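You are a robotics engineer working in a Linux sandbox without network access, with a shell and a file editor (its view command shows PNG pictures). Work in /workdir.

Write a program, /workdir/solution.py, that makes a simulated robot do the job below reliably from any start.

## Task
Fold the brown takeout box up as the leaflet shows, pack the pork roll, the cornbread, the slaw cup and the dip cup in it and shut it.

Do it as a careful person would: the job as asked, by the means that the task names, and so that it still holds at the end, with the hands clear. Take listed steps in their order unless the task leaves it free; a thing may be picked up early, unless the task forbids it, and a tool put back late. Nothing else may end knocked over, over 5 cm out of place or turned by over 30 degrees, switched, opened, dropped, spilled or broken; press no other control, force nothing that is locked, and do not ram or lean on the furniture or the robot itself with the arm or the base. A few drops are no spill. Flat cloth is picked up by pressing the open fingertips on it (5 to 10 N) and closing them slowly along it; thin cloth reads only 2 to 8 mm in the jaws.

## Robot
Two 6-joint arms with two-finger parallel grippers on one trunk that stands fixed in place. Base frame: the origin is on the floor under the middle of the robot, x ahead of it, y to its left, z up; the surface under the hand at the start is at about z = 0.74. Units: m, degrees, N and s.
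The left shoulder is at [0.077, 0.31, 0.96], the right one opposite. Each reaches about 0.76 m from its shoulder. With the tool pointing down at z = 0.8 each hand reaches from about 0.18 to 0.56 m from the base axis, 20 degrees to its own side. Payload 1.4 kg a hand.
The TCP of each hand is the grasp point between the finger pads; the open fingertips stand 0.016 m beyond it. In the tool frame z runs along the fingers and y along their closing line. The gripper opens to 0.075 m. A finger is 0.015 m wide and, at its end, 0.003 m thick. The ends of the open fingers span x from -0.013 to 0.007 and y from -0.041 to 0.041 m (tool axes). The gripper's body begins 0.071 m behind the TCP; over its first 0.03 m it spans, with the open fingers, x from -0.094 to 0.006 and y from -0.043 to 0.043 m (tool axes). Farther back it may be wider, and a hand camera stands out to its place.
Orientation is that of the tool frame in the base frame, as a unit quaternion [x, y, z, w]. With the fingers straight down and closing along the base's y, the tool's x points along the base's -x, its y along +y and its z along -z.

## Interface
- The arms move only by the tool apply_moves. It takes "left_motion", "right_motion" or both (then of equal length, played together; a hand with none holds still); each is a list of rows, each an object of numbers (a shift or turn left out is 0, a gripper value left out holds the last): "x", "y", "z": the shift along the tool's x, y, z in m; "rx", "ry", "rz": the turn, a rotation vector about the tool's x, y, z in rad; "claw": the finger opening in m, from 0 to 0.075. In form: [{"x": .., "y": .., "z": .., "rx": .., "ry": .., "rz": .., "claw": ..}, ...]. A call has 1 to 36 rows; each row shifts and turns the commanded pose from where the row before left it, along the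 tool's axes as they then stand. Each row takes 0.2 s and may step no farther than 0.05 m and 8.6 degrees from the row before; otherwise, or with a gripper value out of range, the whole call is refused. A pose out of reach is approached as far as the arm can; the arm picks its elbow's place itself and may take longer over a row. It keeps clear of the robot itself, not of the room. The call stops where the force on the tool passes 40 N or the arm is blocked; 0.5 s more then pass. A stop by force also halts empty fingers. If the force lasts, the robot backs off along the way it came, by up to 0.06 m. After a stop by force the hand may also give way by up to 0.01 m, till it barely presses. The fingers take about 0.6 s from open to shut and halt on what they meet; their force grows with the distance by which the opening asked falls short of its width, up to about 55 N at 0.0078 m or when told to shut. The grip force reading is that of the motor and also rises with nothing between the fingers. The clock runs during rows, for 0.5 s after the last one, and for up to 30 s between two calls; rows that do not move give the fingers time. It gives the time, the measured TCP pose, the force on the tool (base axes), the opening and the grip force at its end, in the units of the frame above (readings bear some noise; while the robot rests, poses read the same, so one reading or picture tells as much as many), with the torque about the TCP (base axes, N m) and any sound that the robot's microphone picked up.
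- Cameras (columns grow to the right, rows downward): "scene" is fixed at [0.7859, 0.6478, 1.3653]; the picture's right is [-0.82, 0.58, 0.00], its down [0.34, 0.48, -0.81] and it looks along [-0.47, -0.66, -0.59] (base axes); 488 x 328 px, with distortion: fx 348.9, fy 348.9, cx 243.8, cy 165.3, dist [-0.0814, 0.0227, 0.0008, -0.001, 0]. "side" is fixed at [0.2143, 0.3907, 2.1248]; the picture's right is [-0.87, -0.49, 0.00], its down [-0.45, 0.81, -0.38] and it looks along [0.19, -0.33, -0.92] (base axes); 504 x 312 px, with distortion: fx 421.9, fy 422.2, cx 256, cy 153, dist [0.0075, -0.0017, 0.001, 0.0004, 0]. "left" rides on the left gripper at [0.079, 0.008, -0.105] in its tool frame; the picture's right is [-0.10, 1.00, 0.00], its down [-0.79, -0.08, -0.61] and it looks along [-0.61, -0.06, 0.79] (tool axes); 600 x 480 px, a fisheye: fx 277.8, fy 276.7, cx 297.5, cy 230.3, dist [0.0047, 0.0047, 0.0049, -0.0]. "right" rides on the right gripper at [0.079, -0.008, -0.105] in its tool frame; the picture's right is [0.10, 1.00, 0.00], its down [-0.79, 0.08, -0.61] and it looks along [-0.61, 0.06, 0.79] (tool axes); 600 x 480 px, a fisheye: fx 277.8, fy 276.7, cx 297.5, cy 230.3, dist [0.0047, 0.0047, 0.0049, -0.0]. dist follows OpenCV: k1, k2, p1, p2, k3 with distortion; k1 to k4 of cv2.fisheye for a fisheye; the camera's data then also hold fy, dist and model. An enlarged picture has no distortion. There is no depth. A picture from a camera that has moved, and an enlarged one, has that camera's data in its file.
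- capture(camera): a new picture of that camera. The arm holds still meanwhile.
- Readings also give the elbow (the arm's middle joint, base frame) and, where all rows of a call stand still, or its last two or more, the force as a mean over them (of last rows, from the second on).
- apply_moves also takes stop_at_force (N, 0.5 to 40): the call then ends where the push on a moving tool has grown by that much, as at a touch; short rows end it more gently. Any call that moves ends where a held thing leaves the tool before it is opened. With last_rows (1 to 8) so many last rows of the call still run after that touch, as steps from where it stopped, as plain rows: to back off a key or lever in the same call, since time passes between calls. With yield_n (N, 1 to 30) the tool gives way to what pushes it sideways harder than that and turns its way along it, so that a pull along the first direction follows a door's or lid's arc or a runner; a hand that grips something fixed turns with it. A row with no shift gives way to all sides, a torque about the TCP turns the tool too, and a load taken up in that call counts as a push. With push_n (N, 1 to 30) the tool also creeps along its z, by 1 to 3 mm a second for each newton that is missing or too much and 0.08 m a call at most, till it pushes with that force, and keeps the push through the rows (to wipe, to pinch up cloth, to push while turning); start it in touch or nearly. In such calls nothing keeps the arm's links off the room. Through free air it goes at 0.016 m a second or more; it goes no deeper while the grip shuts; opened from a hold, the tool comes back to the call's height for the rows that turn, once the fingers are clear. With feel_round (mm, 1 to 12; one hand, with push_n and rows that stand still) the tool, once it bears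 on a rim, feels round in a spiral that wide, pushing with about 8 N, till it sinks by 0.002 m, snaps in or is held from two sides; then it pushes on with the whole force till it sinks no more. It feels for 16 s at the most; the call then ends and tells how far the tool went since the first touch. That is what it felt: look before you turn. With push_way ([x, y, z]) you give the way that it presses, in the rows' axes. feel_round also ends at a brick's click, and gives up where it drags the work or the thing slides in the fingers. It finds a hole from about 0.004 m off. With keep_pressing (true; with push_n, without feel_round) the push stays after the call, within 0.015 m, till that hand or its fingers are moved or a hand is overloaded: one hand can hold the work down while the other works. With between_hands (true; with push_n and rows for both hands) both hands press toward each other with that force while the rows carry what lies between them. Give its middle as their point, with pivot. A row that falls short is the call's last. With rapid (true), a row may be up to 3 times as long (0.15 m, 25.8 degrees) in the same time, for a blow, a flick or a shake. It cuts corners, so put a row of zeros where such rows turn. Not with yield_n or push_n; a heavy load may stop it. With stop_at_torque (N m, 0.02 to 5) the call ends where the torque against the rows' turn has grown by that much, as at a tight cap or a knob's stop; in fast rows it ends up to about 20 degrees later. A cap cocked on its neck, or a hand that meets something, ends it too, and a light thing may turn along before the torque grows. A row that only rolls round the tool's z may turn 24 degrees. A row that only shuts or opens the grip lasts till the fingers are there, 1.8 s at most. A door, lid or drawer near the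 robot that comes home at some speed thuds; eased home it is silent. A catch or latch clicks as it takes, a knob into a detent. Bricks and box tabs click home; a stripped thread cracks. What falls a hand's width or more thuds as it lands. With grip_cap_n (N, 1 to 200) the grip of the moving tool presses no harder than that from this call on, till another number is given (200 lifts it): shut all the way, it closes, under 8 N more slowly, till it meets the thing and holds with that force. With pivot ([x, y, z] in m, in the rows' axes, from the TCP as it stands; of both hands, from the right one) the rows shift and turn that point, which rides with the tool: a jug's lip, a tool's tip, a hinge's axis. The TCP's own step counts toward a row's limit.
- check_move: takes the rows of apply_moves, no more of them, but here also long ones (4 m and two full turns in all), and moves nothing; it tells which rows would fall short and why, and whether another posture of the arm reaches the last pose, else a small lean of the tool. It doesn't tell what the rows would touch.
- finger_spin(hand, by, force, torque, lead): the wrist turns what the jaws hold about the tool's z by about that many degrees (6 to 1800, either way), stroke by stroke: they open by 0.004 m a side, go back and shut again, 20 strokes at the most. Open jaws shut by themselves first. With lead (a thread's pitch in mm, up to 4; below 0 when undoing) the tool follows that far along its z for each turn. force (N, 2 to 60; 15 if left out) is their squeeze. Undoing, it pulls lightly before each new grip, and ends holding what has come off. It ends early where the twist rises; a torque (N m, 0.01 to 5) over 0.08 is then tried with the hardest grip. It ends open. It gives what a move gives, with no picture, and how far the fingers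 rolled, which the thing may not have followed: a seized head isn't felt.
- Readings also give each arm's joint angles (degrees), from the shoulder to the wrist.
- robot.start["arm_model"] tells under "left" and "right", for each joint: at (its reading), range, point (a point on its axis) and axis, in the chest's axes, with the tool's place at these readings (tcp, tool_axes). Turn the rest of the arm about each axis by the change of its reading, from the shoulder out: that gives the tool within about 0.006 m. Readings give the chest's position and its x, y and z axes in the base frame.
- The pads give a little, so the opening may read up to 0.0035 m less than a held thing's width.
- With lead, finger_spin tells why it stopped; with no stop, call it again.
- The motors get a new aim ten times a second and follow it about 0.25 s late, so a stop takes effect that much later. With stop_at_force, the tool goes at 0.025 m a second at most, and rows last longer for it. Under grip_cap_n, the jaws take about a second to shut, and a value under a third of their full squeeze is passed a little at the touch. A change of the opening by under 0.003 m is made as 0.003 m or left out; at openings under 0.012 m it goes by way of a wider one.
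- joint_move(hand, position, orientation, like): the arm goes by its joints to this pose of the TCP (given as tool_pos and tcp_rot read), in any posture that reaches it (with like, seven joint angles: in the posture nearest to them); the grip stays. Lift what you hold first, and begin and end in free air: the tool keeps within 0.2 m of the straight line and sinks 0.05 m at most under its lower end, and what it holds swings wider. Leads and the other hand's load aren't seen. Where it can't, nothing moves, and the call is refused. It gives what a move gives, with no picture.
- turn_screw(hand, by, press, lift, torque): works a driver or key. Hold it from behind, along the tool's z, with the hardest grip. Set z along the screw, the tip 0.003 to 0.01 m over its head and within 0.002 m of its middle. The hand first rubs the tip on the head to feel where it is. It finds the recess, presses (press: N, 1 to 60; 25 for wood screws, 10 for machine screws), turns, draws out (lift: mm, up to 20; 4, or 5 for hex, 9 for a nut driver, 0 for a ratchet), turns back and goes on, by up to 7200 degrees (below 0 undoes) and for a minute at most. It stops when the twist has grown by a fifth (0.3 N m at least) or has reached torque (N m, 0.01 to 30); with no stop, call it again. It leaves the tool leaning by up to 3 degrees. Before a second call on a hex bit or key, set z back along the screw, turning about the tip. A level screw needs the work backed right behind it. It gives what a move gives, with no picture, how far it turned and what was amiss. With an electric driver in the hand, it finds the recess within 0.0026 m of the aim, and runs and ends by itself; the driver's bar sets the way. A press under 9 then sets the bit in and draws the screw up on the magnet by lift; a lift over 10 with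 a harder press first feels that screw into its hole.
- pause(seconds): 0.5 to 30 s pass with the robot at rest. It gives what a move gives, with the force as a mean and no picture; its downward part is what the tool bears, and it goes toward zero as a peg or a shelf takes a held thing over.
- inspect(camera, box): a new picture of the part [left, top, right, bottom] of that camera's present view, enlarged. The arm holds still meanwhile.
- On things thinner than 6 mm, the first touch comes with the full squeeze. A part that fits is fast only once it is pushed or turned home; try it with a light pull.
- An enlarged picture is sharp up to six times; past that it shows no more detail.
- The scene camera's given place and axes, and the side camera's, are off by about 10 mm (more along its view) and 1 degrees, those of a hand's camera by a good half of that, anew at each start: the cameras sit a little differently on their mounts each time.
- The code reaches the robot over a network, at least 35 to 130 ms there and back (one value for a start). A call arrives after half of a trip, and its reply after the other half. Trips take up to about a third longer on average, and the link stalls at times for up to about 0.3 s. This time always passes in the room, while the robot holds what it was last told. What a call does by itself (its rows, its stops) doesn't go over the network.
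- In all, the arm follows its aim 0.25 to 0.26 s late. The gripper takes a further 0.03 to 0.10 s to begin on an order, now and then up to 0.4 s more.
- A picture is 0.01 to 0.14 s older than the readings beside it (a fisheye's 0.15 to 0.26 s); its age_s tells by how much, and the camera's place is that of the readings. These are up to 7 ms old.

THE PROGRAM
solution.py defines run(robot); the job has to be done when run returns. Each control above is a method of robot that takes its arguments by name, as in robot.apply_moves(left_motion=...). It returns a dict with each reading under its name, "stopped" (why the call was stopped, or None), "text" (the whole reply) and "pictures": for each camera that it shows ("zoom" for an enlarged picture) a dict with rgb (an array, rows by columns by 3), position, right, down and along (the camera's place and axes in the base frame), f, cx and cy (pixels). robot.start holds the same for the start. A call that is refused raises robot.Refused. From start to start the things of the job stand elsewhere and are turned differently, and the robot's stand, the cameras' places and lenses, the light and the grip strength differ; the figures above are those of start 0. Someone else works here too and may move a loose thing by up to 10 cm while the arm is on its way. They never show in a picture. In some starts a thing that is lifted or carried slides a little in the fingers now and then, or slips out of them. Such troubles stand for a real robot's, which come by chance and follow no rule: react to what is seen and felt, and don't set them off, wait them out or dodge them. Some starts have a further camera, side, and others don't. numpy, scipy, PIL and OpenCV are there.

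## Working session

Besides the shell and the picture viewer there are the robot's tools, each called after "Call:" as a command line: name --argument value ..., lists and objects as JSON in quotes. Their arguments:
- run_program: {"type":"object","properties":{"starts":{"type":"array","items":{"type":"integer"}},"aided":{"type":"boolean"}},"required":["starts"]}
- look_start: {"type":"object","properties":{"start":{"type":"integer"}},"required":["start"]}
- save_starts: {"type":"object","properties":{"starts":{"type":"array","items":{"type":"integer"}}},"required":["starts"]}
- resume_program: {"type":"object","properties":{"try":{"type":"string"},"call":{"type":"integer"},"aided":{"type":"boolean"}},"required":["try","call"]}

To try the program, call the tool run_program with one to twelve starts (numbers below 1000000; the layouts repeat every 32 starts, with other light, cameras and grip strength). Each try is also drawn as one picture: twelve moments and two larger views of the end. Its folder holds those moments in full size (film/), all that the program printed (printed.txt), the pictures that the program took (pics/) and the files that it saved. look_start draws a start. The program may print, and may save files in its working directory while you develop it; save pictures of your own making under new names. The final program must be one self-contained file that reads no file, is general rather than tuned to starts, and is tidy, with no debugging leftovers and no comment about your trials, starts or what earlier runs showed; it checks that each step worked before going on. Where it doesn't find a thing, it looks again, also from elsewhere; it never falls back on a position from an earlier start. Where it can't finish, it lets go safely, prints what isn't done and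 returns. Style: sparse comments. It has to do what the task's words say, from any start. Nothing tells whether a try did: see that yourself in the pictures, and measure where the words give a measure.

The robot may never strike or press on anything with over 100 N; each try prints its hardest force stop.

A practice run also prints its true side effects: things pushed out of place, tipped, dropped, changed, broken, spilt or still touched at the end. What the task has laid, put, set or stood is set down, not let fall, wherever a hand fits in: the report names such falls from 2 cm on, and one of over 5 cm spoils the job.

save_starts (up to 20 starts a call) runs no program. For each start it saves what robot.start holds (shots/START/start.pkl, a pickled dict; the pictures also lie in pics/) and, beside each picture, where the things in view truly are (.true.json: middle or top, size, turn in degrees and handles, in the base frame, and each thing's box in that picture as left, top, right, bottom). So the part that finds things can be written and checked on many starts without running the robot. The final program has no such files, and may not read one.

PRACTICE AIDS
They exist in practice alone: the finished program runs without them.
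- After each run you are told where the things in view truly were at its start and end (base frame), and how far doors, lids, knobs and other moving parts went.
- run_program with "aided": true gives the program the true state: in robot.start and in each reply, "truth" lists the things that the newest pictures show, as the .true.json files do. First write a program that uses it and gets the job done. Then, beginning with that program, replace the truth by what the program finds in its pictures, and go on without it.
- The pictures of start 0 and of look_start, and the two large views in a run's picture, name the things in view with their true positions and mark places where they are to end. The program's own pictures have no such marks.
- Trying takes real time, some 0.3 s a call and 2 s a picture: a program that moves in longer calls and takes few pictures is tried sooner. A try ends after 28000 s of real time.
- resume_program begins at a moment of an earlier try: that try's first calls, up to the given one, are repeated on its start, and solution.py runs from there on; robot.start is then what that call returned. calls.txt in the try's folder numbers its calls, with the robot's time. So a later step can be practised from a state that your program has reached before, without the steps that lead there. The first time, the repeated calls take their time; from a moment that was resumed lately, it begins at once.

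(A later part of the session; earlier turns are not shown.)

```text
truly, at the end (base frame, m): brown takeout box middle [0.304, -0.125, 0.741], turned 120.0 degrees; pork roll middle [0.488, 0.11, 0.759], turned -55.0 degrees; brown takeout box inside top [0.303, -0.126, 0.743], turned 120.0 degrees; cornbread middle [0.675, 0.075, 0.757], turned 71.0 degrees; slaw cup middle [0.648, -0.064, 0.76], turned 118.0 degrees; dip cup middle [0.353, 0.119, 0.756], turned 168.0 degrees; brown takeout box left back ear middle [0.268, -0.295, 0.741], turned to 0.0 degrees (shut 90.0, open 0.0); brown takeout box left side middle [0.369, -0.235, 0.741], turned to 0.0 degrees (shut 90.0, open 0.0); brown takeout box back wall middle [0.202, -0.184, 0.741], turned to -0.0 degrees (shut 90.0, open 0.0); brown takeout box left lid wing middle [0.161, -0.345, 0.741], turned to 0.0 degrees (shut 90.0, open 0.0); brown takeout box lid middle [0.105, -0.241, 0.741], turned to 0.0 degrees (shut 90.0, open 0.0); leaflet middle [0.431, -0.433, 0.873], turned -142.0 degrees; brown takeout box left front ear middle [0.471, -0.176, 0.741], turned to -0.0 degrees (shut 90.0, open 0.0); brown takeout box right back ear middle [0.138, -0.074, 0.741], turned to 0.0 degrees (shut 90.0, open 0.0); brown takeout box front wall middle [0.407, -0.065, 0.741], turned to -0.0 degrees (shut 90.0, open 0.0); brown takeout box right side middle [0.24, -0.014, 0.741], turned to 0.0 degrees (shut 90.0, open 0.0)
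truly, parts that move: brown takeout box left side turns from 90 (shut) to 0 (open) degrees: 0 at the start, 0 to 0 on the way, 0 at the end; brown takeout box right front ear turns from 90 (shut) to 0 (open) degrees: -0 at the start, -0 to -0 on the way, -0 at the end; brown takeout box left front ear turns from 90 (shut) to 0 (open) degrees: -0 at the start, -0 to -0 on the way, -0 at the end; brown takeout box left back ear turns from 90 (shut) to 0 (open) degrees: 0 at the start, 0 to 0 on the way, 0 at the end; brown takeout box front wall turns from 90 (shut) to 0 (open) degrees: -0 at the start, -0 to -0 on the way, -0 at the end; brown takeout box back wall turns from 90 (shut) to 0 (open) degrees: -0 at the start, -0 to -0 on the way, -0 at the end; brown takeout box wall top turns from 90 (shut) to 0 (open) degrees: -0 at the start, -0 to -0 on the way, -0 at the end; brown takeout box inner wall turns from 90 (shut) to 0 (open) degrees: -0 at the start, -0 to -0 on the way, -0 at the end
Stopped: the left arm was held up (out of reach). Not done: near, far, far front ear, near front ear, far back ear, near back ear, inner, top, pack, far wing, near wing, flap, back, shut.

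start 26: the program ran to its end; ended at 1409 s after 973 calls; force stops 3, the hardest at 42 N; side effects: none; picture: runs/097_start26/film.png
truly, at the start (base frame, m): brown takeout box middle [0.45, -0.268, 0.741], turned -176.0 degrees; pork roll middle [0.556, 0.166, 0.759], turned 110.0 degrees; brown takeout box inside top [0.45, -0.27, 0.743], turned -176.0 degrees; cornbread middle [0.453, 0.097, 0.757], turned -37.0 degrees; slaw cup middle [0.411, 0.004, 0.76], turned 97.0 degrees; dip cup middle [0.408, 0.227, 0.756], turned 21.0 degrees; brown takeout box right front ear middle [0.314, -0.16, 0.741], turned to -0.0 degrees (shut 90.0, open 0.0); brown takeout box front wall middle [0.441, -0.15, 0.741], turned to -0.0 degrees (shut 90.0, open 0.0); brown takeout box wall top middle [0.439, -0.12, 0.741], turned to -0.0 degrees (shut 90.0, open 0.0); brown takeout box inner wall middle [0.437, -0.091, 0.741], turned to -0.0 degrees (shut 90.0, open 0.0); brown takeout box right side middle [0.323, -0.278, 0.741], turned to 0.0 degrees (shut 90.0, open 0.0); brown takeout box left front ear middle [0.569, -0.141, 0.741], turned to -0.0 degrees (shut 90.0, open 0.0); brown takeout box right back ear middle [0.332, -0.395, 0.741], turned to 0.0 degrees (shut 90.0, open 0.0); brown takeout box left side middle [0.578, -0.258, 0.741], turned to 0.0 degrees (shut 90.0, open 0.0); brown takeout box back wall middle [0.459, -0.386, 0.741], turned to -0.0 degrees (shut 90.0, open 0.0); brown takeout box left back ear middle [0.587, -0.376, 0.741], turned to 0.0 degrees (shut 90.0, open 0.0)
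truly, at the end (base frame, m): brown takeout box middle [0.357, -0.013, 0.741], turned 179.0 degrees; pork roll middle [0.556, 0.166, 0.759], turned 110.0 degrees; brown takeout box inside top [0.357, -0.015, 0.743], turned 179.0 degrees; cornbread middle [0.494, 0.276, 0.757], turned -38.0 degrees; slaw cup middle [0.303, 0.262, 0.76], turned 128.0 degrees; dip cup middle [0.408, 0.227, 0.756], turned 21.0 degrees; brown takeout box lid middle [0.354, -0.245, 0.741], turned to -0.0 degrees (shut 90.0, open 0.0); brown takeout box inner wall middle [0.359, 0.12, 0.815], turned to 16.6 degrees (shut 90.0, open 0.0); brown takeout box right lid wing middle [0.236, -0.247, 0.742], turned to 0.2 degrees (shut 90.0, open 0.0); brown takeout box lid flap middle [0.352, -0.353, 0.741], turned to 0.0 degrees (shut 90.0, open 0.0); brown takeout box wall top middle [0.359, 0.112, 0.786], turned to 8.1 degrees (shut 90.0, open 0.0); brown takeout box back wall middle [0.355, -0.132, 0.741], turned to 0.0 degrees (shut 90.0, open 0.0); brown takeout box left lid wing middle [0.472, -0.25, 0.742], turned to 0.3 degrees (shut 90.0, open 0.0); brown takeout box right back ear middle [0.283, -0.101, 0.769], turned to 89.1 degrees (shut 90.0, open 0.0); brown takeout box left back ear middle [0.431, -0.105, 0.771], turned to 85.9 degrees (shut 90.0, open 0.0); brown takeout box front wall middle [0.358, 0.094, 0.763], turned to 52.1 degrees (shut 90.0, open 0.0)
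truly, parts that move: brown takeout box right front ear turns from 90 (shut) to 0 (open) degrees: -0 at the start, -64.2 to 154.5 on the way, 86.6 at the end; brown takeout box front wall turns from 90 (shut) to 0 (open) degrees: -0 at the start, -0.6 to 91.5 on the way, 52.1 at the end; brown takeout box wall top turns from 90 (shut) to 0 (open) degrees: -0 at the start, -0.9 to 21.2 on the way, 8.1 at the end; brown takeout box inner wall turns from 90 (shut) to 0 (open) degrees: -0 at the start, -0.2 to 36.9 on the way, 16.6 at the end; brown takeout box right side turns from 90 (shut) to 0 (open) degrees: 0 at the start, 0 to 157.2 on the way, 87.7 at the end; brown takeout box left front ear turns from 90 (shut) to 0 (open) degrees: -0 at the start, -42.4 to 151.8 on the way, 85.1 at the end; brown takeout box right back ear turns from 90 (shut) to 0 (open) degrees: 0 at the start, -64.2 to 159.5 on the way, 89.1 at the end; brown takeout box left side turns from 90 (shut) to 0 (open) degrees: 0 at the start, 0 to 150.8 on the way, 84.4 at the end
Trouble at the step "far": the far panel stays flat
Trouble at the step "top": the left arm was held up (stopped in row 2 (left hand): the force on the tool passed its limit at 42 N (the readings are from after the stop); the commanded pose is now the measured one)
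Trouble at the step "top": the left arm was held up (stopped in row 2 (left hand): the force on the tool passed its limit at 41 N (the readings are from after the stop); the commanded pose is now the measured one)
Trouble at the step "top": the left arm was held up (stopped in row 2 (left hand): the force on the tool passed its limit at 42 N (the readings are from after the stop); the commanded pose is now the measured one)
Stopped: the step "top" does not succeed. Not done: top, pack, far wing, near wing, flap, back, shut.

start 27: the program ran to its end; ended at 1810 s after 1233 calls; force stops 0; side effects: none; picture: runs/097_start27/film.png
truly, at the start (base frame, m): brown takeout box middle [0.36, -0.144, 0.741], turned 123.0 degrees; pork roll middle [0.47, 0.095, 0.759], turned -47.0 degrees; brown takeout box inside top [0.359, -0.145, 0.743], turned 123.0 degrees; cornbread middle [0.616, 0.026, 0.757], turned 77.0 degrees; slaw cup middle [0.511, 0.197, 0.76], turned -145.0 degrees; dip cup middle [0.381, 0.077, 0.756], turned 98.0 degrees; brown takeout box right front ear middle [0.389, 0.028, 0.741], turned to -0.0 degrees (shut 90.0, open 0.0); brown takeout box right side middle [0.29, -0.036, 0.741], turned to 0.0 degrees (shut 90.0, open 0.0); brown takeout box back wall middle [0.261, -0.208, 0.741], turned to -0.0 degrees (shut 90.0, open 0.0); brown takeout box right back ear middle [0.192, -0.1, 0.741], turned to 0.0 degrees (shut 90.0, open 0.0); brown takeout box front wall middle [0.459, -0.079, 0.741], turned to -0.0 degrees (shut 90.0, open 0.0); brown takeout box wall top middle [0.485, -0.063, 0.741], turned to -0.0 degrees (shut 90.0, open 0.0); brown takeout box left side middle [0.43, -0.251, 0.741], turned to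 0.0 degrees (shut 90.0, open 0.0); brown takeout box left back ear middle [0.332, -0.315, 0.741], turned to 0.0 degrees (shut 90.0, open 0.0); brown takeout box inner wall middle [0.509, -0.047, 0.741], turned to -0.0 degrees (shut 90.0, open 0.0); brown takeout box lid middle [0.166, -0.27, 0.741], turned to 0.0 degrees (shut 90.0, open 0.0)
truly, at the end (base frame, m): brown takeout box middle [0.532, 0.029, 0.741], turned 133.0 degrees; pork roll middle [0.496, -0.013, 0.762], turned -47.0 degrees; brown takeout box inside top [0.531, 0.028, 0.743], turned 133.0 degrees; cornbread middle [0.604, 0.006, 0.76], turned 42.0 degrees; slaw cup middle [0.509, 0.089, 0.763], turned -145.0 degrees; dip cup middle [0.56, 0.045, 0.759], turned 93.0 degrees; brown takeout box right side middle [0.462, 0.104, 0.768], turned to 89.0 degrees (shut 90.0, open 0.0); brown takeout box right back ear middle [0.417, 0.021, 0.769], turned to 87.7 degrees (shut 90.0, open 0.0); brown takeout box right front ear middle [0.547, 0.143, 0.769], turned to 89.6 degrees (shut 90.0, open 0.0); brown takeout box lid flap middle [0.292, -0.195, 0.761], turned to 60.8 degrees (shut 90.0, open 0.0); brown takeout box left lid wing middle [0.426, -0.201, 0.762], turned to 95.1 degrees (shut 90.0, open 0.0); brown takeout box wall top middle [0.597, 0.09, 0.795], turned to 80.9 degrees (shut 90.0, open 0.0); brown takeout box inner wall middle [0.594, 0.087, 0.77], turned to 98.2 degrees (shut 90.0, open 0.0); brown takeout box back wall middle [0.446, -0.051, 0.741], turned to 0.0 degrees (shut 90.0, open 0.0); brown takeout box front wall middle [0.599, 0.092, 0.768], turned to 89.5 degrees (shut 90.0, open 0.0); leaflet middle [0.536, -0.457, 0.873], turned -132.0 degrees
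truly, parts that move: brown takeout box right front ear turns from 90 (shut) to 0 (open) degrees: -0 at the start, -63.1 to 153 on the way, 89.6 at the end; brown takeout box right side turns from 90 (shut) to 0 (open) degrees: 0 at the start, 0 to 156.9 on the way, 89 at the end; brown takeout box back wall turns from 90 (shut) to 0 (open) degrees: -0 at the start, -0.2 to 0.4 on the way, 0 at the end; brown takeout box right back ear turns from 90 (shut) to 0 (open) degrees: 0 at the start, -63 to 157.6 on the way, 87.7 at the end; brown takeout box front wall turns from 90 (shut) to 0 (open) degrees: -0 at the start, -0.2 to 90.5 on the way, 89.5 at the end; brown takeout box wall top turns from 90 (shut) to 0 (open) degrees: -0 at the start, -0 to 97 on the way, 80.9 at the end; brown takeout box left side turns from 90 (shut) to 0 (open) degrees: 0 at the start, 0 to 157.3 on the way, 89 at the end; brown takeout box left back ear turns from 90 (shut) to 0 (open) degrees: 0 at the start, -64.4 to 156.3 on the way, 87.3 at the end
Trouble at the step "inner": there is no room for the pork roll
Trouble at the step "inner": there is no room for the pork roll
Trouble at the step "inner": the right arm was held up (stopped in row 2 (right hand): the held thing left the tool; the commanded pose is now the measured one)
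Trouble at the step "inner": the left arm was held up (stopped in row 3 (left hand): the held thing left the tool; the commanded pose is now the measured one)
Trouble at the step "inner": there is no room for the pork roll
Trouble at the step "inner": the hands can't get at the slaw cup
Trouble at the step "inner": there is no room for the pork roll
Trouble at the step "inner": the right arm was held up (stopped in row 2 (right hand): the held thing left the tool; the commanded pose is now the measured one)

start 30: the program ran to its end; ended at 1440 s after 972 calls; force stops 2, the hardest at 40 N; side effects: none; picture: runs/097_start30/film.png
truly, at the start (base frame, m): brown takeout box middle [0.473, -0.165, 0.741], turned 155.0 degrees; pork roll middle [0.501, 0.198, 0.759], turned 10.0 degrees; brown takeout box inside top [0.472, -0.167, 0.743], turned 155.0 degrees; cornbread middle [0.383, 0.078, 0.757], turned -144.0 degrees; slaw cup middle [0.608, 0.094, 0.76], turned -156.0 degrees; dip cup middle [0.374, 0.161, 0.756], turned -102.0 degrees; brown takeout box right side middle [0.357, -0.11, 0.741], turned to 0.0 degrees (shut 90.0, open 0.0); brown takeout box right back ear middle [0.307, -0.217, 0.741], turned to 0.0 degrees (shut 90.0, open 0.0); brown takeout box right front ear middle [0.407, -0.004, 0.741], turned to -0.0 degrees (shut 90.0, open 0.0); brown takeout box back wall middle [0.422, -0.272, 0.741], turned to -0.0 degrees (shut 90.0, open 0.0); brown takeout box right lid wing middle [0.266, -0.327, 0.741], turned to 0.0 degrees (shut 90.0, open 0.0); brown takeout box front wall middle [0.523, -0.058, 0.741], turned to -0.0 degrees (shut 90.0, open 0.0); brown takeout box wall top middle [0.536, -0.031, 0.741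], turned to -0.0 degrees (shut 90.0, open 0.0); brown takeout box lid middle [0.374, -0.374, 0.741], turned to 0.0 degrees (shut 90.0, open 0.0); brown takeout box inner wall middle [0.548, -0.005, 0.741], turned to -0.0 degrees (shut 90.0, open 0.0); brown takeout box left side middle [0.588, -0.22, 0.741], turned to 0.0 degrees (shut 90.0, open 0.0)
truly, at the end (base frame, m): brown takeout box middle [0.397, -0.004, 0.741], turned 179.0 degrees; pork roll middle [0.62, 0.207, 0.759], turned 9.0 degrees; brown takeout box inside top [0.397, -0.006, 0.743], turned 179.0 degrees; cornbread middle [0.349, 0.295, 0.757], turned -143.0 degrees; slaw cup middle [0.601, 0.313, 0.76], turned -143.0 degrees; dip cup middle [0.495, 0.294, 0.756], turned -72.0 degrees; brown takeout box right back ear middle [0.323, -0.092, 0.769], turned to 88.7 degrees (shut 90.0, open 0.0); brown takeout box inner wall middle [0.399, 0.13, 0.815], turned to 8.9 degrees (shut 90.0, open 0.0); brown takeout box wall top middle [0.398, 0.122, 0.787], turned to 14.2 degrees (shut 90.0, open 0.0); brown takeout box right side middle [0.294, -0.003, 0.768], turned to 87.3 degrees (shut 90.0, open 0.0); brown takeout box back wall middle [0.396, -0.122, 0.741], turned to -0.0 degrees (shut 90.0, open 0.0); brown takeout box left back ear middle [0.471, -0.096, 0.77], turned to 84.9 degrees (shut 90.0, open 0.0); brown takeout box right front ear middle [0.325, 0.087, 0.769], turned to 86.9 degrees (shut 90.0, open 0.0); brown takeout box front wall middle [0.398, 0.104, 0.763], turned to 52.1 degrees (shut 90.0, open 0.0); brown takeout box lid middle [0.394, -0.235, 0.741], turned to 0.0 degrees (shut 90.0, open 0.0); brown takeout box right lid wing middle [0.277, -0.237, 0.742], turned to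 0.3 degrees (shut 90.0, open 0.0)
truly, parts that move: brown takeout box right side turns from 90 (shut) to 0 (open) degrees: 0 at the start, 0 to 152.9 on the way, 87.3 at the end; brown takeout box right back ear turns from 90 (shut) to 0 (open) degrees: 0 at the start, -49.9 to 159.2 on the way, 88.7 at the end; brown takeout box right front ear turns from 90 (shut) to 0 (open) degrees: -0 at the start, -50 to 154.5 on the way, 86.9 at the end; brown takeout box back wall turns from 90 (shut) to 0 (open) degrees: -0 at the start, -0.5 to 2 on the way, -0 at the end; brown takeout box right lid wing turns from 90 (shut) to 0 (open) degrees: 0 at the start, 0 to 0.3 on the way, 0.3 at the end; brown takeout box front wall turns from 90 (shut) to 0 (open) degrees: -0 at the start, -0.2 to 91.6 on the way, 52.1 at the end; brown takeout box wall top turns from 90 (shut) to 0 (open) degrees: -0 at the start, -0.1 to 32.3 on the way, 14.2 at the end; brown takeout box lid turns from 90 (shut) to 0 (open) degrees: 0 at the start, -0.1 to 0.2 on the way, 0 at the end
Trouble at the step "near": the right arm was held up (stopped in row 2 (right hand): the force on the tool passed its limit at 40 N (the readings are from after the stop); the commanded pose is now the measured one)
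Trouble at the step "top": the left arm was held up (stopped in row 2 (left hand): the force on the tool passed its limit at 40 N (the readings are from after the stop); the commanded pose is now the measured one)
Stopped: the step "top" does not succeed. Not done: top, pack, far wing, near wing, flap, back, shut.

start 4: the program ran to its end; ended at 1366 s after 999 calls; force stops 1, the hardest at 40 N; side effects: none; picture: runs/097_start4/film.png
truly, at the start (base frame, m): brown takeout box middle [0.414, -0.098, 0.741], turned 133.0 degrees; pork roll middle [0.644, 0.273, 0.759], turned -77.0 degrees; brown takeout box inside top [0.413, -0.099, 0.743], turned 133.0 degrees; cornbread middle [0.75, 0.199, 0.757], turned 143.0 degrees; slaw cup middle [0.554, 0.19, 0.76], turned -61.0 degrees; dip cup middle [0.716, 0.113, 0.756], turned 52.0 degrees; brown takeout box right back ear middle [0.241, -0.085, 0.741], turned to 0.0 degrees (shut 90.0, open 0.0); brown takeout box right side middle [0.326, -0.005, 0.741], turned to 0.0 degrees (shut 90.0, open 0.0); brown takeout box right front ear middle [0.412, 0.076, 0.741], turned to -0.0 degrees (shut 90.0, open 0.0); brown takeout box back wall middle [0.328, -0.179, 0.741], turned to -0.0 degrees (shut 90.0, open 0.0); brown takeout box right lid wing middle [0.162, -0.173, 0.741], turned to 0.0 degrees (shut 90.0, open 0.0); brown takeout box lid middle [0.245, -0.256, 0.741], turned to 0.0 degrees (shut 90.0, open 0.0); brown takeout box front wall middle [0.5, -0.017, 0.741], turned to -0.0 degrees (shut 90.0, open 0.0); brown takeout box wall top middle [0.522, 0.003, 0.741], turned to -0.0 degrees (shut 90.0, open 0.0); brown takeout box inner wall middle [0.543, 0.024, 0.741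], turned to -0.0 degrees (shut 90.0, open 0.0); brown takeout box left back ear middle [0.416, -0.272, 0.741], turned to 0.0 degrees (shut 90.0, open 0.0)
truly, at the end (base frame, m): brown takeout box middle [0.354, -0.002, 0.742], turned 137.0 degrees; pork roll middle [0.644, 0.273, 0.759], turned -77.0 degrees; brown takeout box inside top [0.353, -0.004, 0.743], turned 137.0 degrees; cornbread middle [0.75, 0.199, 0.757], turned 143.0 degrees; slaw cup middle [0.537, 0.255, 0.76], turned -62.0 degrees; dip cup middle [0.716, 0.113, 0.756], turned 52.0 degrees; brown takeout box inner wall middle [0.427, 0.075, 0.81], turned to 21.5 degrees (shut 90.0, open 0.0); brown takeout box left back ear middle [0.347, -0.119, 0.77], turned to 87.3 degrees (shut 90.0, open 0.0); brown takeout box right front ear middle [0.362, 0.111, 0.768], turned to 90.8 degrees (shut 90.0, open 0.0); brown takeout box wall top middle [0.439, 0.087, 0.787], turned to 54.6 degrees (shut 90.0, open 0.0); brown takeout box right side middle [0.28, 0.067, 0.768], turned to 90.0 degrees (shut 90.0, open 0.0); brown takeout box left side middle [0.429, -0.074, 0.768], turned to 85.2 degrees (shut 90.0, open 0.0); brown takeout box front wall middle [0.428, 0.076, 0.763], turned to 52.1 degrees (shut 90.0, open 0.0); brown takeout box left lid wing middle [0.278, -0.254, 0.742], turned to 0.3 degrees (shut 90.0, open 0.0); brown takeout box back wall middle [0.273, -0.088, 0.742], turned to -0.0 degrees (shut 90.0, open 0.0); brown takeout box lid middle [0.195, -0.171, 0.741], turned to 0.0 degrees (shut 90.0, open 0.0)
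truly, parts that move: brown takeout box right back ear turns from 90 (shut) to 0 (open) degrees: 0 at the start, -71.3 to 157.5 on the way, 86.9 at the end; brown takeout box right side turns from 90 (shut) to 0 (open) degrees: 0 at the start, 0 to 159.1 on the way, 90 at the end; brown takeout box right front ear turns from 90 (shut) to 0 (open) degrees: -0 at the start, -71.3 to 162 on the way, 90.8 at the end; brown takeout box back wall turns from 90 (shut) to 0 (open) degrees: -0 at the start, -0.7 to 3.3 on the way, -0 at the end; brown takeout box right lid wing turns from 90 (shut) to 0 (open) degrees: 0 at the start, 0 to 0.2 on the way, 0.1 at the end; brown takeout box lid turns from 90 (shut) to 0 (open) degrees: 0 at the start, -0.2 to 0.2 on the way, 0 at the end; brown takeout box front wall turns from 90 (shut) to 0 (open) degrees: -0 at the start, -14.3 to 90.7 on the way, 52.1 at the end; brown takeout box wall top turns from 90 (shut) to 0 (open) degrees: -0 at the start, -0.1 to 98.4 on the way, 54.6 at the end
Trouble at the step "near": the left arm was held up (stopped in row 2 (left hand): the arm was blocked (hand on something outside); the commanded pose is now the measured one)
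Trouble at the step "far front ear": the far front ear panel is stuck
Trouble at the step "top": the left arm was held up (stopped in row 2 (left hand): the force on the tool passed its limit at 40 N (the readings are from after the stop); the commanded pose is now the measured one)
Trouble at the step "top": the inner panel is stuck
Trouble at the step "top": the left arm was held up (stopped in row 2 (left hand): the arm was blocked (hand on something outside); the commanded pose is now the measured one)
Trouble at the step "top": the left arm was held up (stopped in row 2 (left hand): the arm was blocked (hand on something outside); the commanded pose is now the measured one)
Stopped: the step "top" does not succeed. Not done: top, pack, far wing, near wing, flap, back, shut.
```

```bash
cd /workdir; cat mock_a.txt mock_b.txt | grep -v "^Trouble" | cut -c1-260; for s in 2 22 27; do echo "#### $s"; awk '/^== top/{p=1} /^== pack/{p=0} p' runs/097_start$s/log.txt | cut -c1-190; done
```

```text
0 ok t 789 calls 509 cpu 112 near far H61 ffe nfe S:pork H100 fbe nbe H122 inner top H172 S:corn pack fw H152 nw flap H126 back H20 shut
2 FAILED the step "far" does not succeed t 122 calls 72 cpu 154 near S:corn D142 D79 !FAR !FAR !FAR !FAR !FAR !FAR !FAR !FAR !FAR !FAR !FAR !FAR !FAR !FAR !FAR !FAR
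3 ok t 788 calls 515 cpu 97 S:dip  D104 near far H38 ffe nfe H120 fbe nbe H165 inner top H206 S:slaw pack fw H160 nw flap H141 back H20 shut
4 ok t 802 calls 512 cpu 144 D67 near H30 far ffe nfe fbe H72 nbe H100 inner top S:corn S:dip  pack H200 fw H117 nw flap H120 back H28 shut
6 ok t 774 calls 496 cpu 115 D110 near H105 far ffe nfe H102 fbe nbe H122 inner top H198 S:slaw pack fw nw flap H72 back H0 shut
7 ok t 858 calls 535 cpu 163 S:slaw S:dip  D89 near far H55 ffe nfe H82 fbe H72 nbe H102 inner top H189 S:pork pack fw H161 nw flap H146 back H100 shut
8 ok t 832 calls 534 cpu 194 S:corn D79 near S:pork H46 far H82 ffe nfe H82 fbe nbe H100 inner top S:slaw S:dip  pack H228 fw nw H134 flap back H28 shut
9 ok t 788 calls 491 cpu 159 D242 near H138 far H122 ffe H342 nfe H20 fbe H28 nbe inner top pack fw H63 nw flap H45 back shut
11 ok t 812 calls 517 cpu 129 S:pork S:dip  D87 near far H132 ffe nfe H134 fbe nbe H141 inner top S:corn pack H233 fw nw flap H126 back H45 shut
12 ok t 817 calls 517 cpu 140 S:corn S:dip  D163 near far H105 ffe nfe H141 fbe nbe H122 inner top S:slaw pack H256 fw nw flap H144 back H45 shut
13 ok t 808 calls 513 cpu 112 D100 near H55 far H122 ffe H190 nfe fbe H60 nbe S:corn H89 inner top H140 pack fw H89 nw flap H45 back shut
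14 ok t 904 calls 558 cpu 183 S:pork S:corn S:slaw S:dip  D266 D40 near H141 far ffe nfe fbe H144 nbe H152 inner top S:corn S:slaw pack H224 fw nw flap H126 back H45 shut
15 ok t 863 calls 554 cpu 133 S:corn S:slaw D155 near H38 far H28 ffe nfe H20 fbe H45 nbe H120 inner top H128 S:pork S:dip  pack fw H181 nw flap H141 back H89 shut
16 ok t 841 calls 544 cpu 147 D149 near H28 far H63 ffe nfe H156 fbe nbe H278 inner top H286 S:pork !PACK S:pork !PACK H45 S:pork !PACK H45 S:pork !PACK H57 S:pork S:corn pack fw H102 nw flap H122 back H63 shut
18 ok t 905 calls 545 cpu 300 D73 near H43 far S:corn H20 H120 ffe H180 nfe fbe H40 nbe H72 inner H171 top S:pork pack H126 fw H122 nw flap H141 back shut
19 ok t 789 calls 502 cpu 156 S:pork D238 near H147 far H60 ffe H204 nfe fbe H20 nbe inner top H146 pack fw H89 nw flap H45 back shut
20 FAILED the step "pack" does not succeed t 490 calls 308 cpu 55 D72 near far H40 ffe nfe H134 fbe nbe H189 inner top H206 S:corn !PACK S:corn !PACK H57 S:corn !PACK H28 S:corn !PACK H85 S:corn !PACK H57 S:corn !PACK
21 ok t 846 calls 542 cpu 152 D45 near S:dip  H71 far S:pork S:corn H240 ffe H45 nfe S:slaw H102 fbe H108 nbe inner top pack H28 fw H102 nw flap back H72 shut
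22 ok t 840 calls 535 cpu 130 S:pork S:corn S:dip  D156 near H27 far H45 ffe nfe H89 fbe H57 nbe H82 inner top pack H256 fw nw flap H156 back H45 shut
23 ok t 791 calls 511 cpu 128 S:slaw D70 near H39 far ffe H45 nfe fbe H72 nbe H100 inner top H146 pack H134 fw H89 nw flap H40 back shut
24 ok t 814 calls 538 cpu 204 S:pork S:slaw S:dip  D150 near far H69 ffe H89 nfe fbe nbe H122 inner top H156 S:corn pack fw H141 nw flap H122 back H40 shut
25 ok t 813 calls 527 cpu 155 S:pork S:slaw D60 near H39 far ffe nfe H108 fbe nbe H172 inner top H206 S:corn pack fw H160 nw flap H141 back H20 shut
26 ok t 868 calls 522 cpu 151 S:slaw D131 near H71 far H122 ffe H165 nfe fbe H28 nbe S:corn H102 inner top pack H141 fw H57 nw flap H45 back shut
27 ok t 853 calls 555 cpu 111 S:pork S:dip  D44 near H44 far ffe nfe H89 fbe S:corn H100 nbe S:dip  H184 inner top H144 S:corn pack fw H85 nw flap H57 back H45 shut
28 ok t 858 calls 530 cpu 127 S:pork S:dip  D182 near H45 far H40 ffe nfe fbe S:slaw H82 nbe H120 inner top pack H234 fw nw flap H140 back H45 shut
29 ok t 802 calls 525 cpu 108 S:corn S:slaw S:dip  D192 near far H36 ffe nfe H102 fbe nbe H126 inner top H144 pack fw H160 nw flap H141 back H89 shut
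30 ok t 830 calls 512 cpu 208 near H48 far H140 ffe S:corn H221 nfe H28 fbe H60 nbe H72 inner H228 top pack fw H161 nw flap H100 back shut
31 ok t 866 calls 551 cpu 166 S:corn S:slaw S:dip  D244 D31 near H156 far H63 ffe nfe H156 fbe nbe H171 inner top H184 S:pork pack fw H126 nw flap H122 back H40 shut
1 ok t 813 calls 521 cpu 135 S:dip  D192 near H28 far H102 ffe nfe H85 fbe nbe H102 inner top H156 S:slaw pack fw H45 nw flap H57 back H0 shut
#### 2
== top (try 1) call 558 t 879 cpu 208 [364.4 -144.5 180.5]
 straighten 1.00 near
 glance right 91 0.80 89 [0.7 -2.5 -0.4]
 wall near 2.6 21.7 <365 -145 180> front=47 top=6 inner=16 near=81 nbe=86 nfe=90 far=77 fbe=83 ffe=88
 left [3.5 0.7 1.3] <371 -145 180> front=47 top=6 inner=15 near=92 nbe=86 nfe=90 far=77 fbe=83 ffe=88
 fit 0.89 585
 LOOK 580 True err [0.3 -0.4 -0.6] front=47/47 inner=21/21 near=89/? nbe=86/86 nfe=89/90 far=78/? fbe=83/83 ffe=91/88 
 straighten 0.98 far
 glance right 87 0.92 95 [-1.8 0.9 -0.5]
 wall far 2.6 21.2 <365 -146 181> front=47 top=6 inner=15 near=89 nbe=86 nfe=90 far=78 fbe=83 ffe=88
 left [-0.6 0.4 1.6] <366 -144 181 t1> front=47 top=6 inner=15 near=89 nbe=86 nfe=90 far=92 fbe=83 ffe=88
 fit 0.90 560
 LOOK 600 True err [0.4 -0.6 -0.2] front=46/46 inner=23/21 near=89/? nbe=86/86 nfe=89/90 far=87/? fbe=83/83 ffe=91/? 
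== top (try 2) call 600 t 932 cpu 214 [364.7 -142.7 181.3]
 pair 0.96 top left z [0. 0. -1.] x [1. 0. 0.] pin [0. 60.] [0.1 -0.5 -0.9]
 glance right 83 0.95 87 [-0.8 -2.9 0.1]
 pin right [-1.1 -2. -1.2]
 glance left 140 0.98 139 [1. -0.1 0.9]
 614 inner 59 2 24 err [-3 3 1] pin [0 -1] <366 -144 181> front=62 top=6 inner=16 near=89 nfe=90 far=86 ffe=88
 615 inner 75 4 25 err [-2 3 -1] pin [0 -1] <366 -144 181> front=78 top=6 inner=16 near=89 nfe=90 far=86 ffe=88
 616 inner 90 6 26 err [-2 0 -1] pin [0 -1] <366 -144 181> front=90 top=8 inner=17 near=89 nfe=90 far=86 ffe=90
 617 inner 90 53 0 err [-1 -9 0] pin [0 -1] <366 -144 181> front=90 top=16 inner=26 near=89 nfe=90 far=86 ffe=91
 618 inner 90 71 0 err [-1 -14 5] pin [0 0] <366 -144 181> front=90 top=15 inner=26 near=89 nfe=90 far=86 ffe=91
 619 inner 90 71 0 err [-1 -12 4] pin [0 0] <366 -144 181> front=90 top=18 inner=28 near=89 nfe=90 far=86 ffe=91
 620 inner 90 71 0 err [-1 -6 -5] pin [0 0] <366 -144 181> front=90 top=58 inner=31 near=89 nfe=90 far=86 ffe=94
 621 inner 90 90 0 err [-1 -3 -9] pin [0 0] <366 -144 181> front=90 top=94 inner=28 near=90 nfe=90 far=90 ffe=92
 622 inner 90 90 0 err [1 0 -11] pin [0 0] <366 -144 181> front=90 top=96 inner=28 near=90 nfe=90 far=90 ffe=91
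 623 inner 90 90 0 err [1 0 -6] pin [0 0] <366 -144 181> front=88 top=89 inner=24 near=90 nfe=90 far=89 ffe=90
 624 inner 90 90 17 err [1 -4 -1] pin [0 0] <366 -144 181> front=89 top=92 inner=24 near=90 nfe=90 far=89 ffe=90
 625 inner 90 90 35 err [2 -1 5] pin [0 0] <366 -144 181> front=90 top=96 inner=27 near=90 nfe=90 far=90 ffe=91
 626 inner 90 90 35 err [1 2 0] pin [0 0] <366 -144 181> front=90 top=97 inner=31 near=90 nfe=90 far=90 ffe=91
 627 inner 90 90 47 err [0 2 9] pin [0 0] <366 -144 181> front=90 top=98 inner=32 near=90 nfe=90 far=90 ffe=90
 628 inner 90 90 47 err [-1 3 -3] pin [0 0] <366 -144 181> front=90 top=98 inner=41 near=90 nfe=90 far=90 ffe=90
 629 inner 90 90 54 err [0 2 1] pin [0 0] <366 -144 181> front=90 top=98 inner=47 near=90 nfe=90 far=90 ffe=90
 clamp 14 25.1 12.0 [-0.8 4.6 -2.4] 0 <366 -144 181> front=89 top=96 inner=64
 clamp 20 24.400000000000002 16.4 [-0.8 4.4 -2.4] 0 <366 -144 181> front=89 top=94 inner=67
 clamp 32 13.5 22.5 [-1.5 0.3 -1.7] 0 <367 -144 181> front=90 top=70 inner=103
 clamp 50 8.6 41.3 [-0.3 -1.9 -2.2] 0 <367 -144 181> front=90 top=70 inner=110
 push 1.00 8.6 40.4 [0.3 -1.5 -6.5] 0 <367 -144 181> front=90 top=70 inner=110 near=90 nbe=86 nfe=90 far=88 fbe=83 ffe=90
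 eased 14.5 [-3.2 1.1 -0.9] <367 -144 181> front=90 top=70 inner=109
 clamp 10 9.2 10.3 [-2.6 -0.1 -0.8] 0 <367 -144 181> front=90 top=70 inner=110
 !! 638 apply_moves heard: click, click
 push 1.00 9.2 10.8 [-0.9 -2.1 -14.4] 2 <367 -143 181> front=90 top=82 inner=98 near=90 nbe=86 nfe=90 far=89 fbe=83 ffe=90
 fit 0.93 673
 LOOK 648 True err [-0.2 0.9 -0.5] front=95/90 inner=163/179 near=90/? nbe=86/86 nfe=90/90 far=90/? fbe=83/83 ffe=90/? 
#### 22
== top (try 1) call 550 t 765 cpu 144 [328.8 -56. 149.4]
 straighten 1.00 near
 glance right 91 0.90 90 [5.4 -3.3 -4.3]
 wall near 2.4 23.5 <345 -55 150> front=47 inner=19 near=83 nbe=86 nfe=87 far=80 fbe=85 ffe=86
 left [1.9 0.7 0.3] <348 -56 150> front=47 inner=19 near=92 nbe=86 nfe=88 far=80 fbe=85 ffe=86
 fit 0.97 553
 LOOK 571 True err [-1. -1.2 -0.1] front=47/47 inner=21/20 near=90/? nbe=88/86 nfe=89/87 far=82/? fbe=85/85 ffe=77/? 
 straighten 1.00 far
 glance right 111 0.96 105 [0.5 -1.9 1. ]
 wall far 2.4 21.0 <347 -56 150> front=47 inner=19 near=90 nbe=86 nfe=87 far=81 fbe=85 ffe=86
 left [-2.3 -2.1 -0.7] <343 -55 150 t1> front=47 inner=19 near=90 nbe=86 nfe=87 far=92 fbe=85 ffe=88
 fit 0.96 565
 LOOK 591 True err [-0.3 -0.3 0.1] front=46/? inner=21/20 near=90/? nbe=88/86 nfe=89/87 far=89/? fbe=85/85 ffe=77/? 
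== top (try 2) call 591 t 819 cpu 150 [325.5 -54.7 149.6]
 pair 0.93 top left z [0. 0. -1.] x [1. -0. 0.] pin [0. 60.] [0.3 -0.4 -0.9]
 glance right 131 0.90 132 [1.6 -2.4 0.7]
 pin right [-6.3 -0.9 -2.3]
 glance left 110 0.94 106 [0.5 0.1 -0.2]
 603 inner 60 2 22 err [3 3 -2] pin [-1 0] <343 -55 150> front=62 top=2 inner=19 near=89 nfe=88 far=88 ffe=87
 604 inner 75 4 23 err [3 3 -3] pin [-1 -1] <343 -55 150> front=78 top=2 inner=19 near=89 nfe=89 far=88 ffe=88
 605 inner 90 6 24 err [3 0 -2] pin [-2 -1] <343 -55 150> front=90 top=2 inner=19 near=89 nfe=90 far=88 ffe=90
 606 inner 90 53 0 err [2 -7 2] pin [-1 -1] <343 -55 150> front=90 top=9 inner=30 near=89 nfe=90 far=88 ffe=90
 607 inner 90 53 0 err [2 -5 1] pin [-1 -1] <342 -55 150> front=90 top=12 inner=34 near=89 nfe=90 far=88 ffe=90
 608 inner 90 71 0 err [1 -9 5] pin [-1 0] <342 -55 150> front=90 top=14 inner=38 near=89 nfe=90 far=88 ffe=90
 609 inner 90 71 0 err [1 -4 0] pin [-1 1] <342 -55 150> front=90 top=32 inner=41 near=89 nfe=90 far=88 ffe=90
 610 inner 90 90 0 err [0 2 -16] pin [-1 0] <342 -55 150> front=90 top=96 inner=34 near=90 nfe=90 far=90 ffe=90
 611 inner 90 90 0 err [-1 3 -14] pin [-1 0] <342 -55 150> front=88 top=93 inner=32 near=90 nfe=90 far=90 ffe=90
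 612 inner 90 90 0 err [-1 1 -8] pin [-1 1] <342 -55 150> front=85 top=86 inner=30 near=90 nfe=89 far=90 ffe=89
 613 inner 90 90 0 err [-1 -1 -3] pin [-1 1] <342 -55 150> front=82 top=81 inner=29 near=90 nfe=89 far=89 ffe=89
 614 inner 90 90 17 err [-1 -1 0] pin [-1 1] <342 -55 150> front=83 top=85 inner=31 near=90 nfe=89 far=90 ffe=89
 615 inner 90 90 35 err [-1 -4 12] pin [-1 1] <342 -55 150> front=84 top=83 inner=35 near=90 nfe=89 far=90 ffe=89
 616 inner 90 90 35 err [-1 3 -2] pin [0 0] <342 -55 150> front=90 top=96 inner=34 near=90 nfe=90 far=90 ffe=90
 617 inner 90 90 47 err [-1 3 5] pin [-1 1] <342 -55 150> front=90 top=97 inner=37 near=90 nfe=90 far=90 ffe=90
 618 inner 90 90 47 err [0 3 -1] pin [-1 1] <342 -55 150> front=90 top=97 inner=40 near=90 nfe=90 far=90 ffe=90
 619 inner 90 90 54 err [-1 2 8] pin [-1 1] <342 -55 150> front=90 top=97 inner=41 near=90 nfe=90 far=90 ffe=90
 620 inner 90 90 54 err [-2 3 -1] pin [0 1] <342 -55 150> front=90 top=98 inner=47 near=90 nfe=90 far=90 ffe=90
 clamp 14 25.5 9.7 [-1.1 5. -3.7] 0 <342 -55 150> front=89 top=96 inner=64
 clamp 20 24.0 15.7 [-0.7 4.3 -3.8] 0 <342 -55 150> front=89 top=92 inner=70
 clamp 32 10.6 19.7 [-0.5 0.6 -0.9] 0 <342 -56 150 t1> front=90 top=70 inner=108
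 push 1.00 8.8 31.3 [1.2 -0.7 -7.4] 0 <341 -56 150> front=90 top=78 inner=103 near=90 nbe=86 nfe=90 far=89 fbe=85 ffe=90
 eased 14.7 [0.5 -1.5 -0.3] <341 -56 150> front=90 top=79 inner=100
 !! 627 apply_moves heard: click, click
 clamp 10 9.2 7.9 [0.2 -1.1 0.1] 2 <341 -56 150> front=90 top=80 inner=100
 fit 0.92 618
 LOOK 636 True err [-0.1 1. 0.1] front=100/90 inner=148/179 near=90/? nbe=88/86 nfe=90/90 far=90/? fbe=85/85 ffe=90/? WRONG ['front', 'inner']
#### 27
== top (try 1) call 763 t 1157 cpu 263 [327.8 -91.9 143.5]
 straighten 1.00 near
 glance right 87 0.92 103 [5.7 1. -2.7]
 wall near 2.4 22.9 <320 -93 144> front=46 inner=22 near=82 nbe=88 nfe=86 far=80 fbe=88 ffe=87
 left [0.1 -0.8 0.5] <322 -93 144 t1> front=45 inner=22 near=92 nbe=88 nfe=88 far=80 fbe=88 ffe=87
 fit 0.93 652
 LOOK 783 True err [-0.9 -0.7 -0.4] front=45/? inner=23/23 near=88/? nbe=90/88 nfe=87/86 far=81/80 fbe=87/88 ffe=88/? 
 straighten 1.00 far
 glance right 115 0.94 124 [1. 0.4 0.4]
 wall far 2.4 23.7 <322 -93 144> front=45 inner=22 near=88 nbe=88 nfe=86 far=80 fbe=88 ffe=87
 left [-2.1 -0.7 -0.5] <318 -92 144 t1> front=45 inner=21 near=88 nbe=88 nfe=86 far=92 fbe=88 ffe=88
 fit 0.95 638
 LOOK 801 True err [-0.8 -0.3 -0.1] front=45/? inner=23/23 near=88/? nbe=90/88 nfe=87/86 far=89/88 fbe=87/88 ffe=88/? 
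== top (try 2) call 801 t 1207 cpu 267 [323.1 -90.9 143.9]
 pair 0.97 top left z [-0.1 -0. -1. ] x [1. 0. -0.1] pin [-0. 60.] [0.2 -0.5 -0.9]
 glance right 84 0.94 88 [-0. -1.3 1.1]
 pin right [-1. -3.2 -1. ]
 glance left 111 0.91 109 [0.1 1.3 -0.1]
 813 inner 58 2 24 err [2 2 -4] pin [0 0] <318 -92 144> front=59 top=2 inner=22 near=88 nfe=86 far=88 ffe=87
 814 inner 74 4 25 err [2 2 -3] pin [0 -1] <318 -92 144> front=77 top=2 inner=22 near=87 nfe=88 far=88 ffe=88
 815 inner 90 6 26 err [2 0 -3] pin [0 -1] <318 -92 144> front=90 top=3 inner=23 near=87 nfe=90 far=88 ffe=90
 816 inner 90 53 0 err [3 -8 2] pin [0 -1] <318 -92 144> front=90 top=9 inner=33 near=87 nfe=90 far=88 ffe=90
 817 inner 90 53 0 err [2 -5 1] pin [1 -1] <318 -92 144> front=90 top=12 inner=39 near=87 nfe=90 far=88 ffe=90
 818 inner 90 71 0 err [3 -8 5] pin [0 0] <318 -92 144> front=90 top=15 inner=44 near=87 nfe=90 far=88 ffe=90
 819 inner 90 71 0 err [2 -2 -5] pin [0 0] <318 -92 144> front=90 top=51 inner=45 near=88 nfe=90 far=88 ffe=90
 820 inner 90 90 0 err [2 -5 -3] pin [0 0] <318 -92 144> front=90 top=72 inner=41 near=88 nfe=90 far=88 ffe=90
 821 inner 90 90 17 err [-1 4 -9] pin [0 0] <318 -92 144> front=90 top=89 inner=37 near=89 nfe=90 far=89 ffe=90
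 822 inner 90 90 17 err [-1 2 -8] pin [0 0] <318 -92 144> front=90 top=88 inner=37 near=89 nfe=90 far=89 ffe=90
 823 inner 90 90 17 err [-2 0 -6] pin [0 0] <318 -92 144> front=87 top=87 inner=37 near=89 nfe=89 far=89 ffe=89
 824 inner 90 90 35 err [0 -1 1] pin [0 0] <318 -92 144> front=88 top=92 inner=38 near=89 nfe=90 far=89 ffe=90
 825 inner 90 90 47 err [-1 1 12] pin [0 0] <318 -92 144> front=88 top=92 inner=37 near=89 nfe=90 far=89 ffe=90
 826 inner 90 90 47 err [-2 2 4] pin [0 0] <318 -92 144> front=88 top=96 inner=40 near=90 nfe=90 far=90 ffe=90
 827 inner 90 90 47 err [-2 2 -2] pin [0 0] <318 -92 144> front=88 top=96 inner=43 near=90 nfe=90 far=90 ffe=90
 828 inner 90 90 54 err [-2 2 4] pin [0 0] <318 -92 144> front=88 top=97 inner=46 near=90 nfe=90 far=90 ffe=90
 829 inner 90 90 54 err [-2 2 2] pin [0 0] <318 -92 144> front=88 top=97 inner=48 near=90 nfe=90 far=90 ffe=90
 clamp 14 24.5 11.8 [-2.7 4.8 -2.1] 0 <318 -93 144> front=89 top=96 inner=64
 clamp 20 24.2 16.3 [-2.6 4.8 -2.2] 0 <318 -93 144> front=89 top=95 inner=65
 clamp 32 15.0 26.3 [-2.1 2. -0.8] 0 <318 -93 144> front=89 top=74 inner=97
 clamp 50 8.5 48.2 [-1.5 -0.8 -0.7] 0 <318 -92 144> front=90 top=76 inner=104
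 push 1.00 8.5 49.0 [1.5 -1.3 -3.7] 0 <318 -92 144> front=90 top=76 inner=104 near=89 nbe=88 nfe=90 far=89 fbe=88 ffe=90
 eased 14.6 [0.8 -0.9 0.7] <318 -92 144> front=90 top=78 inner=101
 clamp 10 9.0 20.2 [-0.2 0.1 1.6] 0 <318 -92 144> front=90 top=80 inner=101
 !! 838 apply_moves heard: click, click
 push 1.00 9.0 20.9 [1.5 0.1 -0.2] 2 <318 -92 144> front=90 top=80 inner=100 near=89 nbe=88 nfe=90 far=89 fbe=88 ffe=90
 fit 0.94 597
 LOOK 848 True err [-0.3 0.4 0.1] front=99/90 inner=161/179 near=89/? nbe=90/88 nfe=90/90 far=90/89 fbe=87/88 ffe=90/? WRONG ['front']
```

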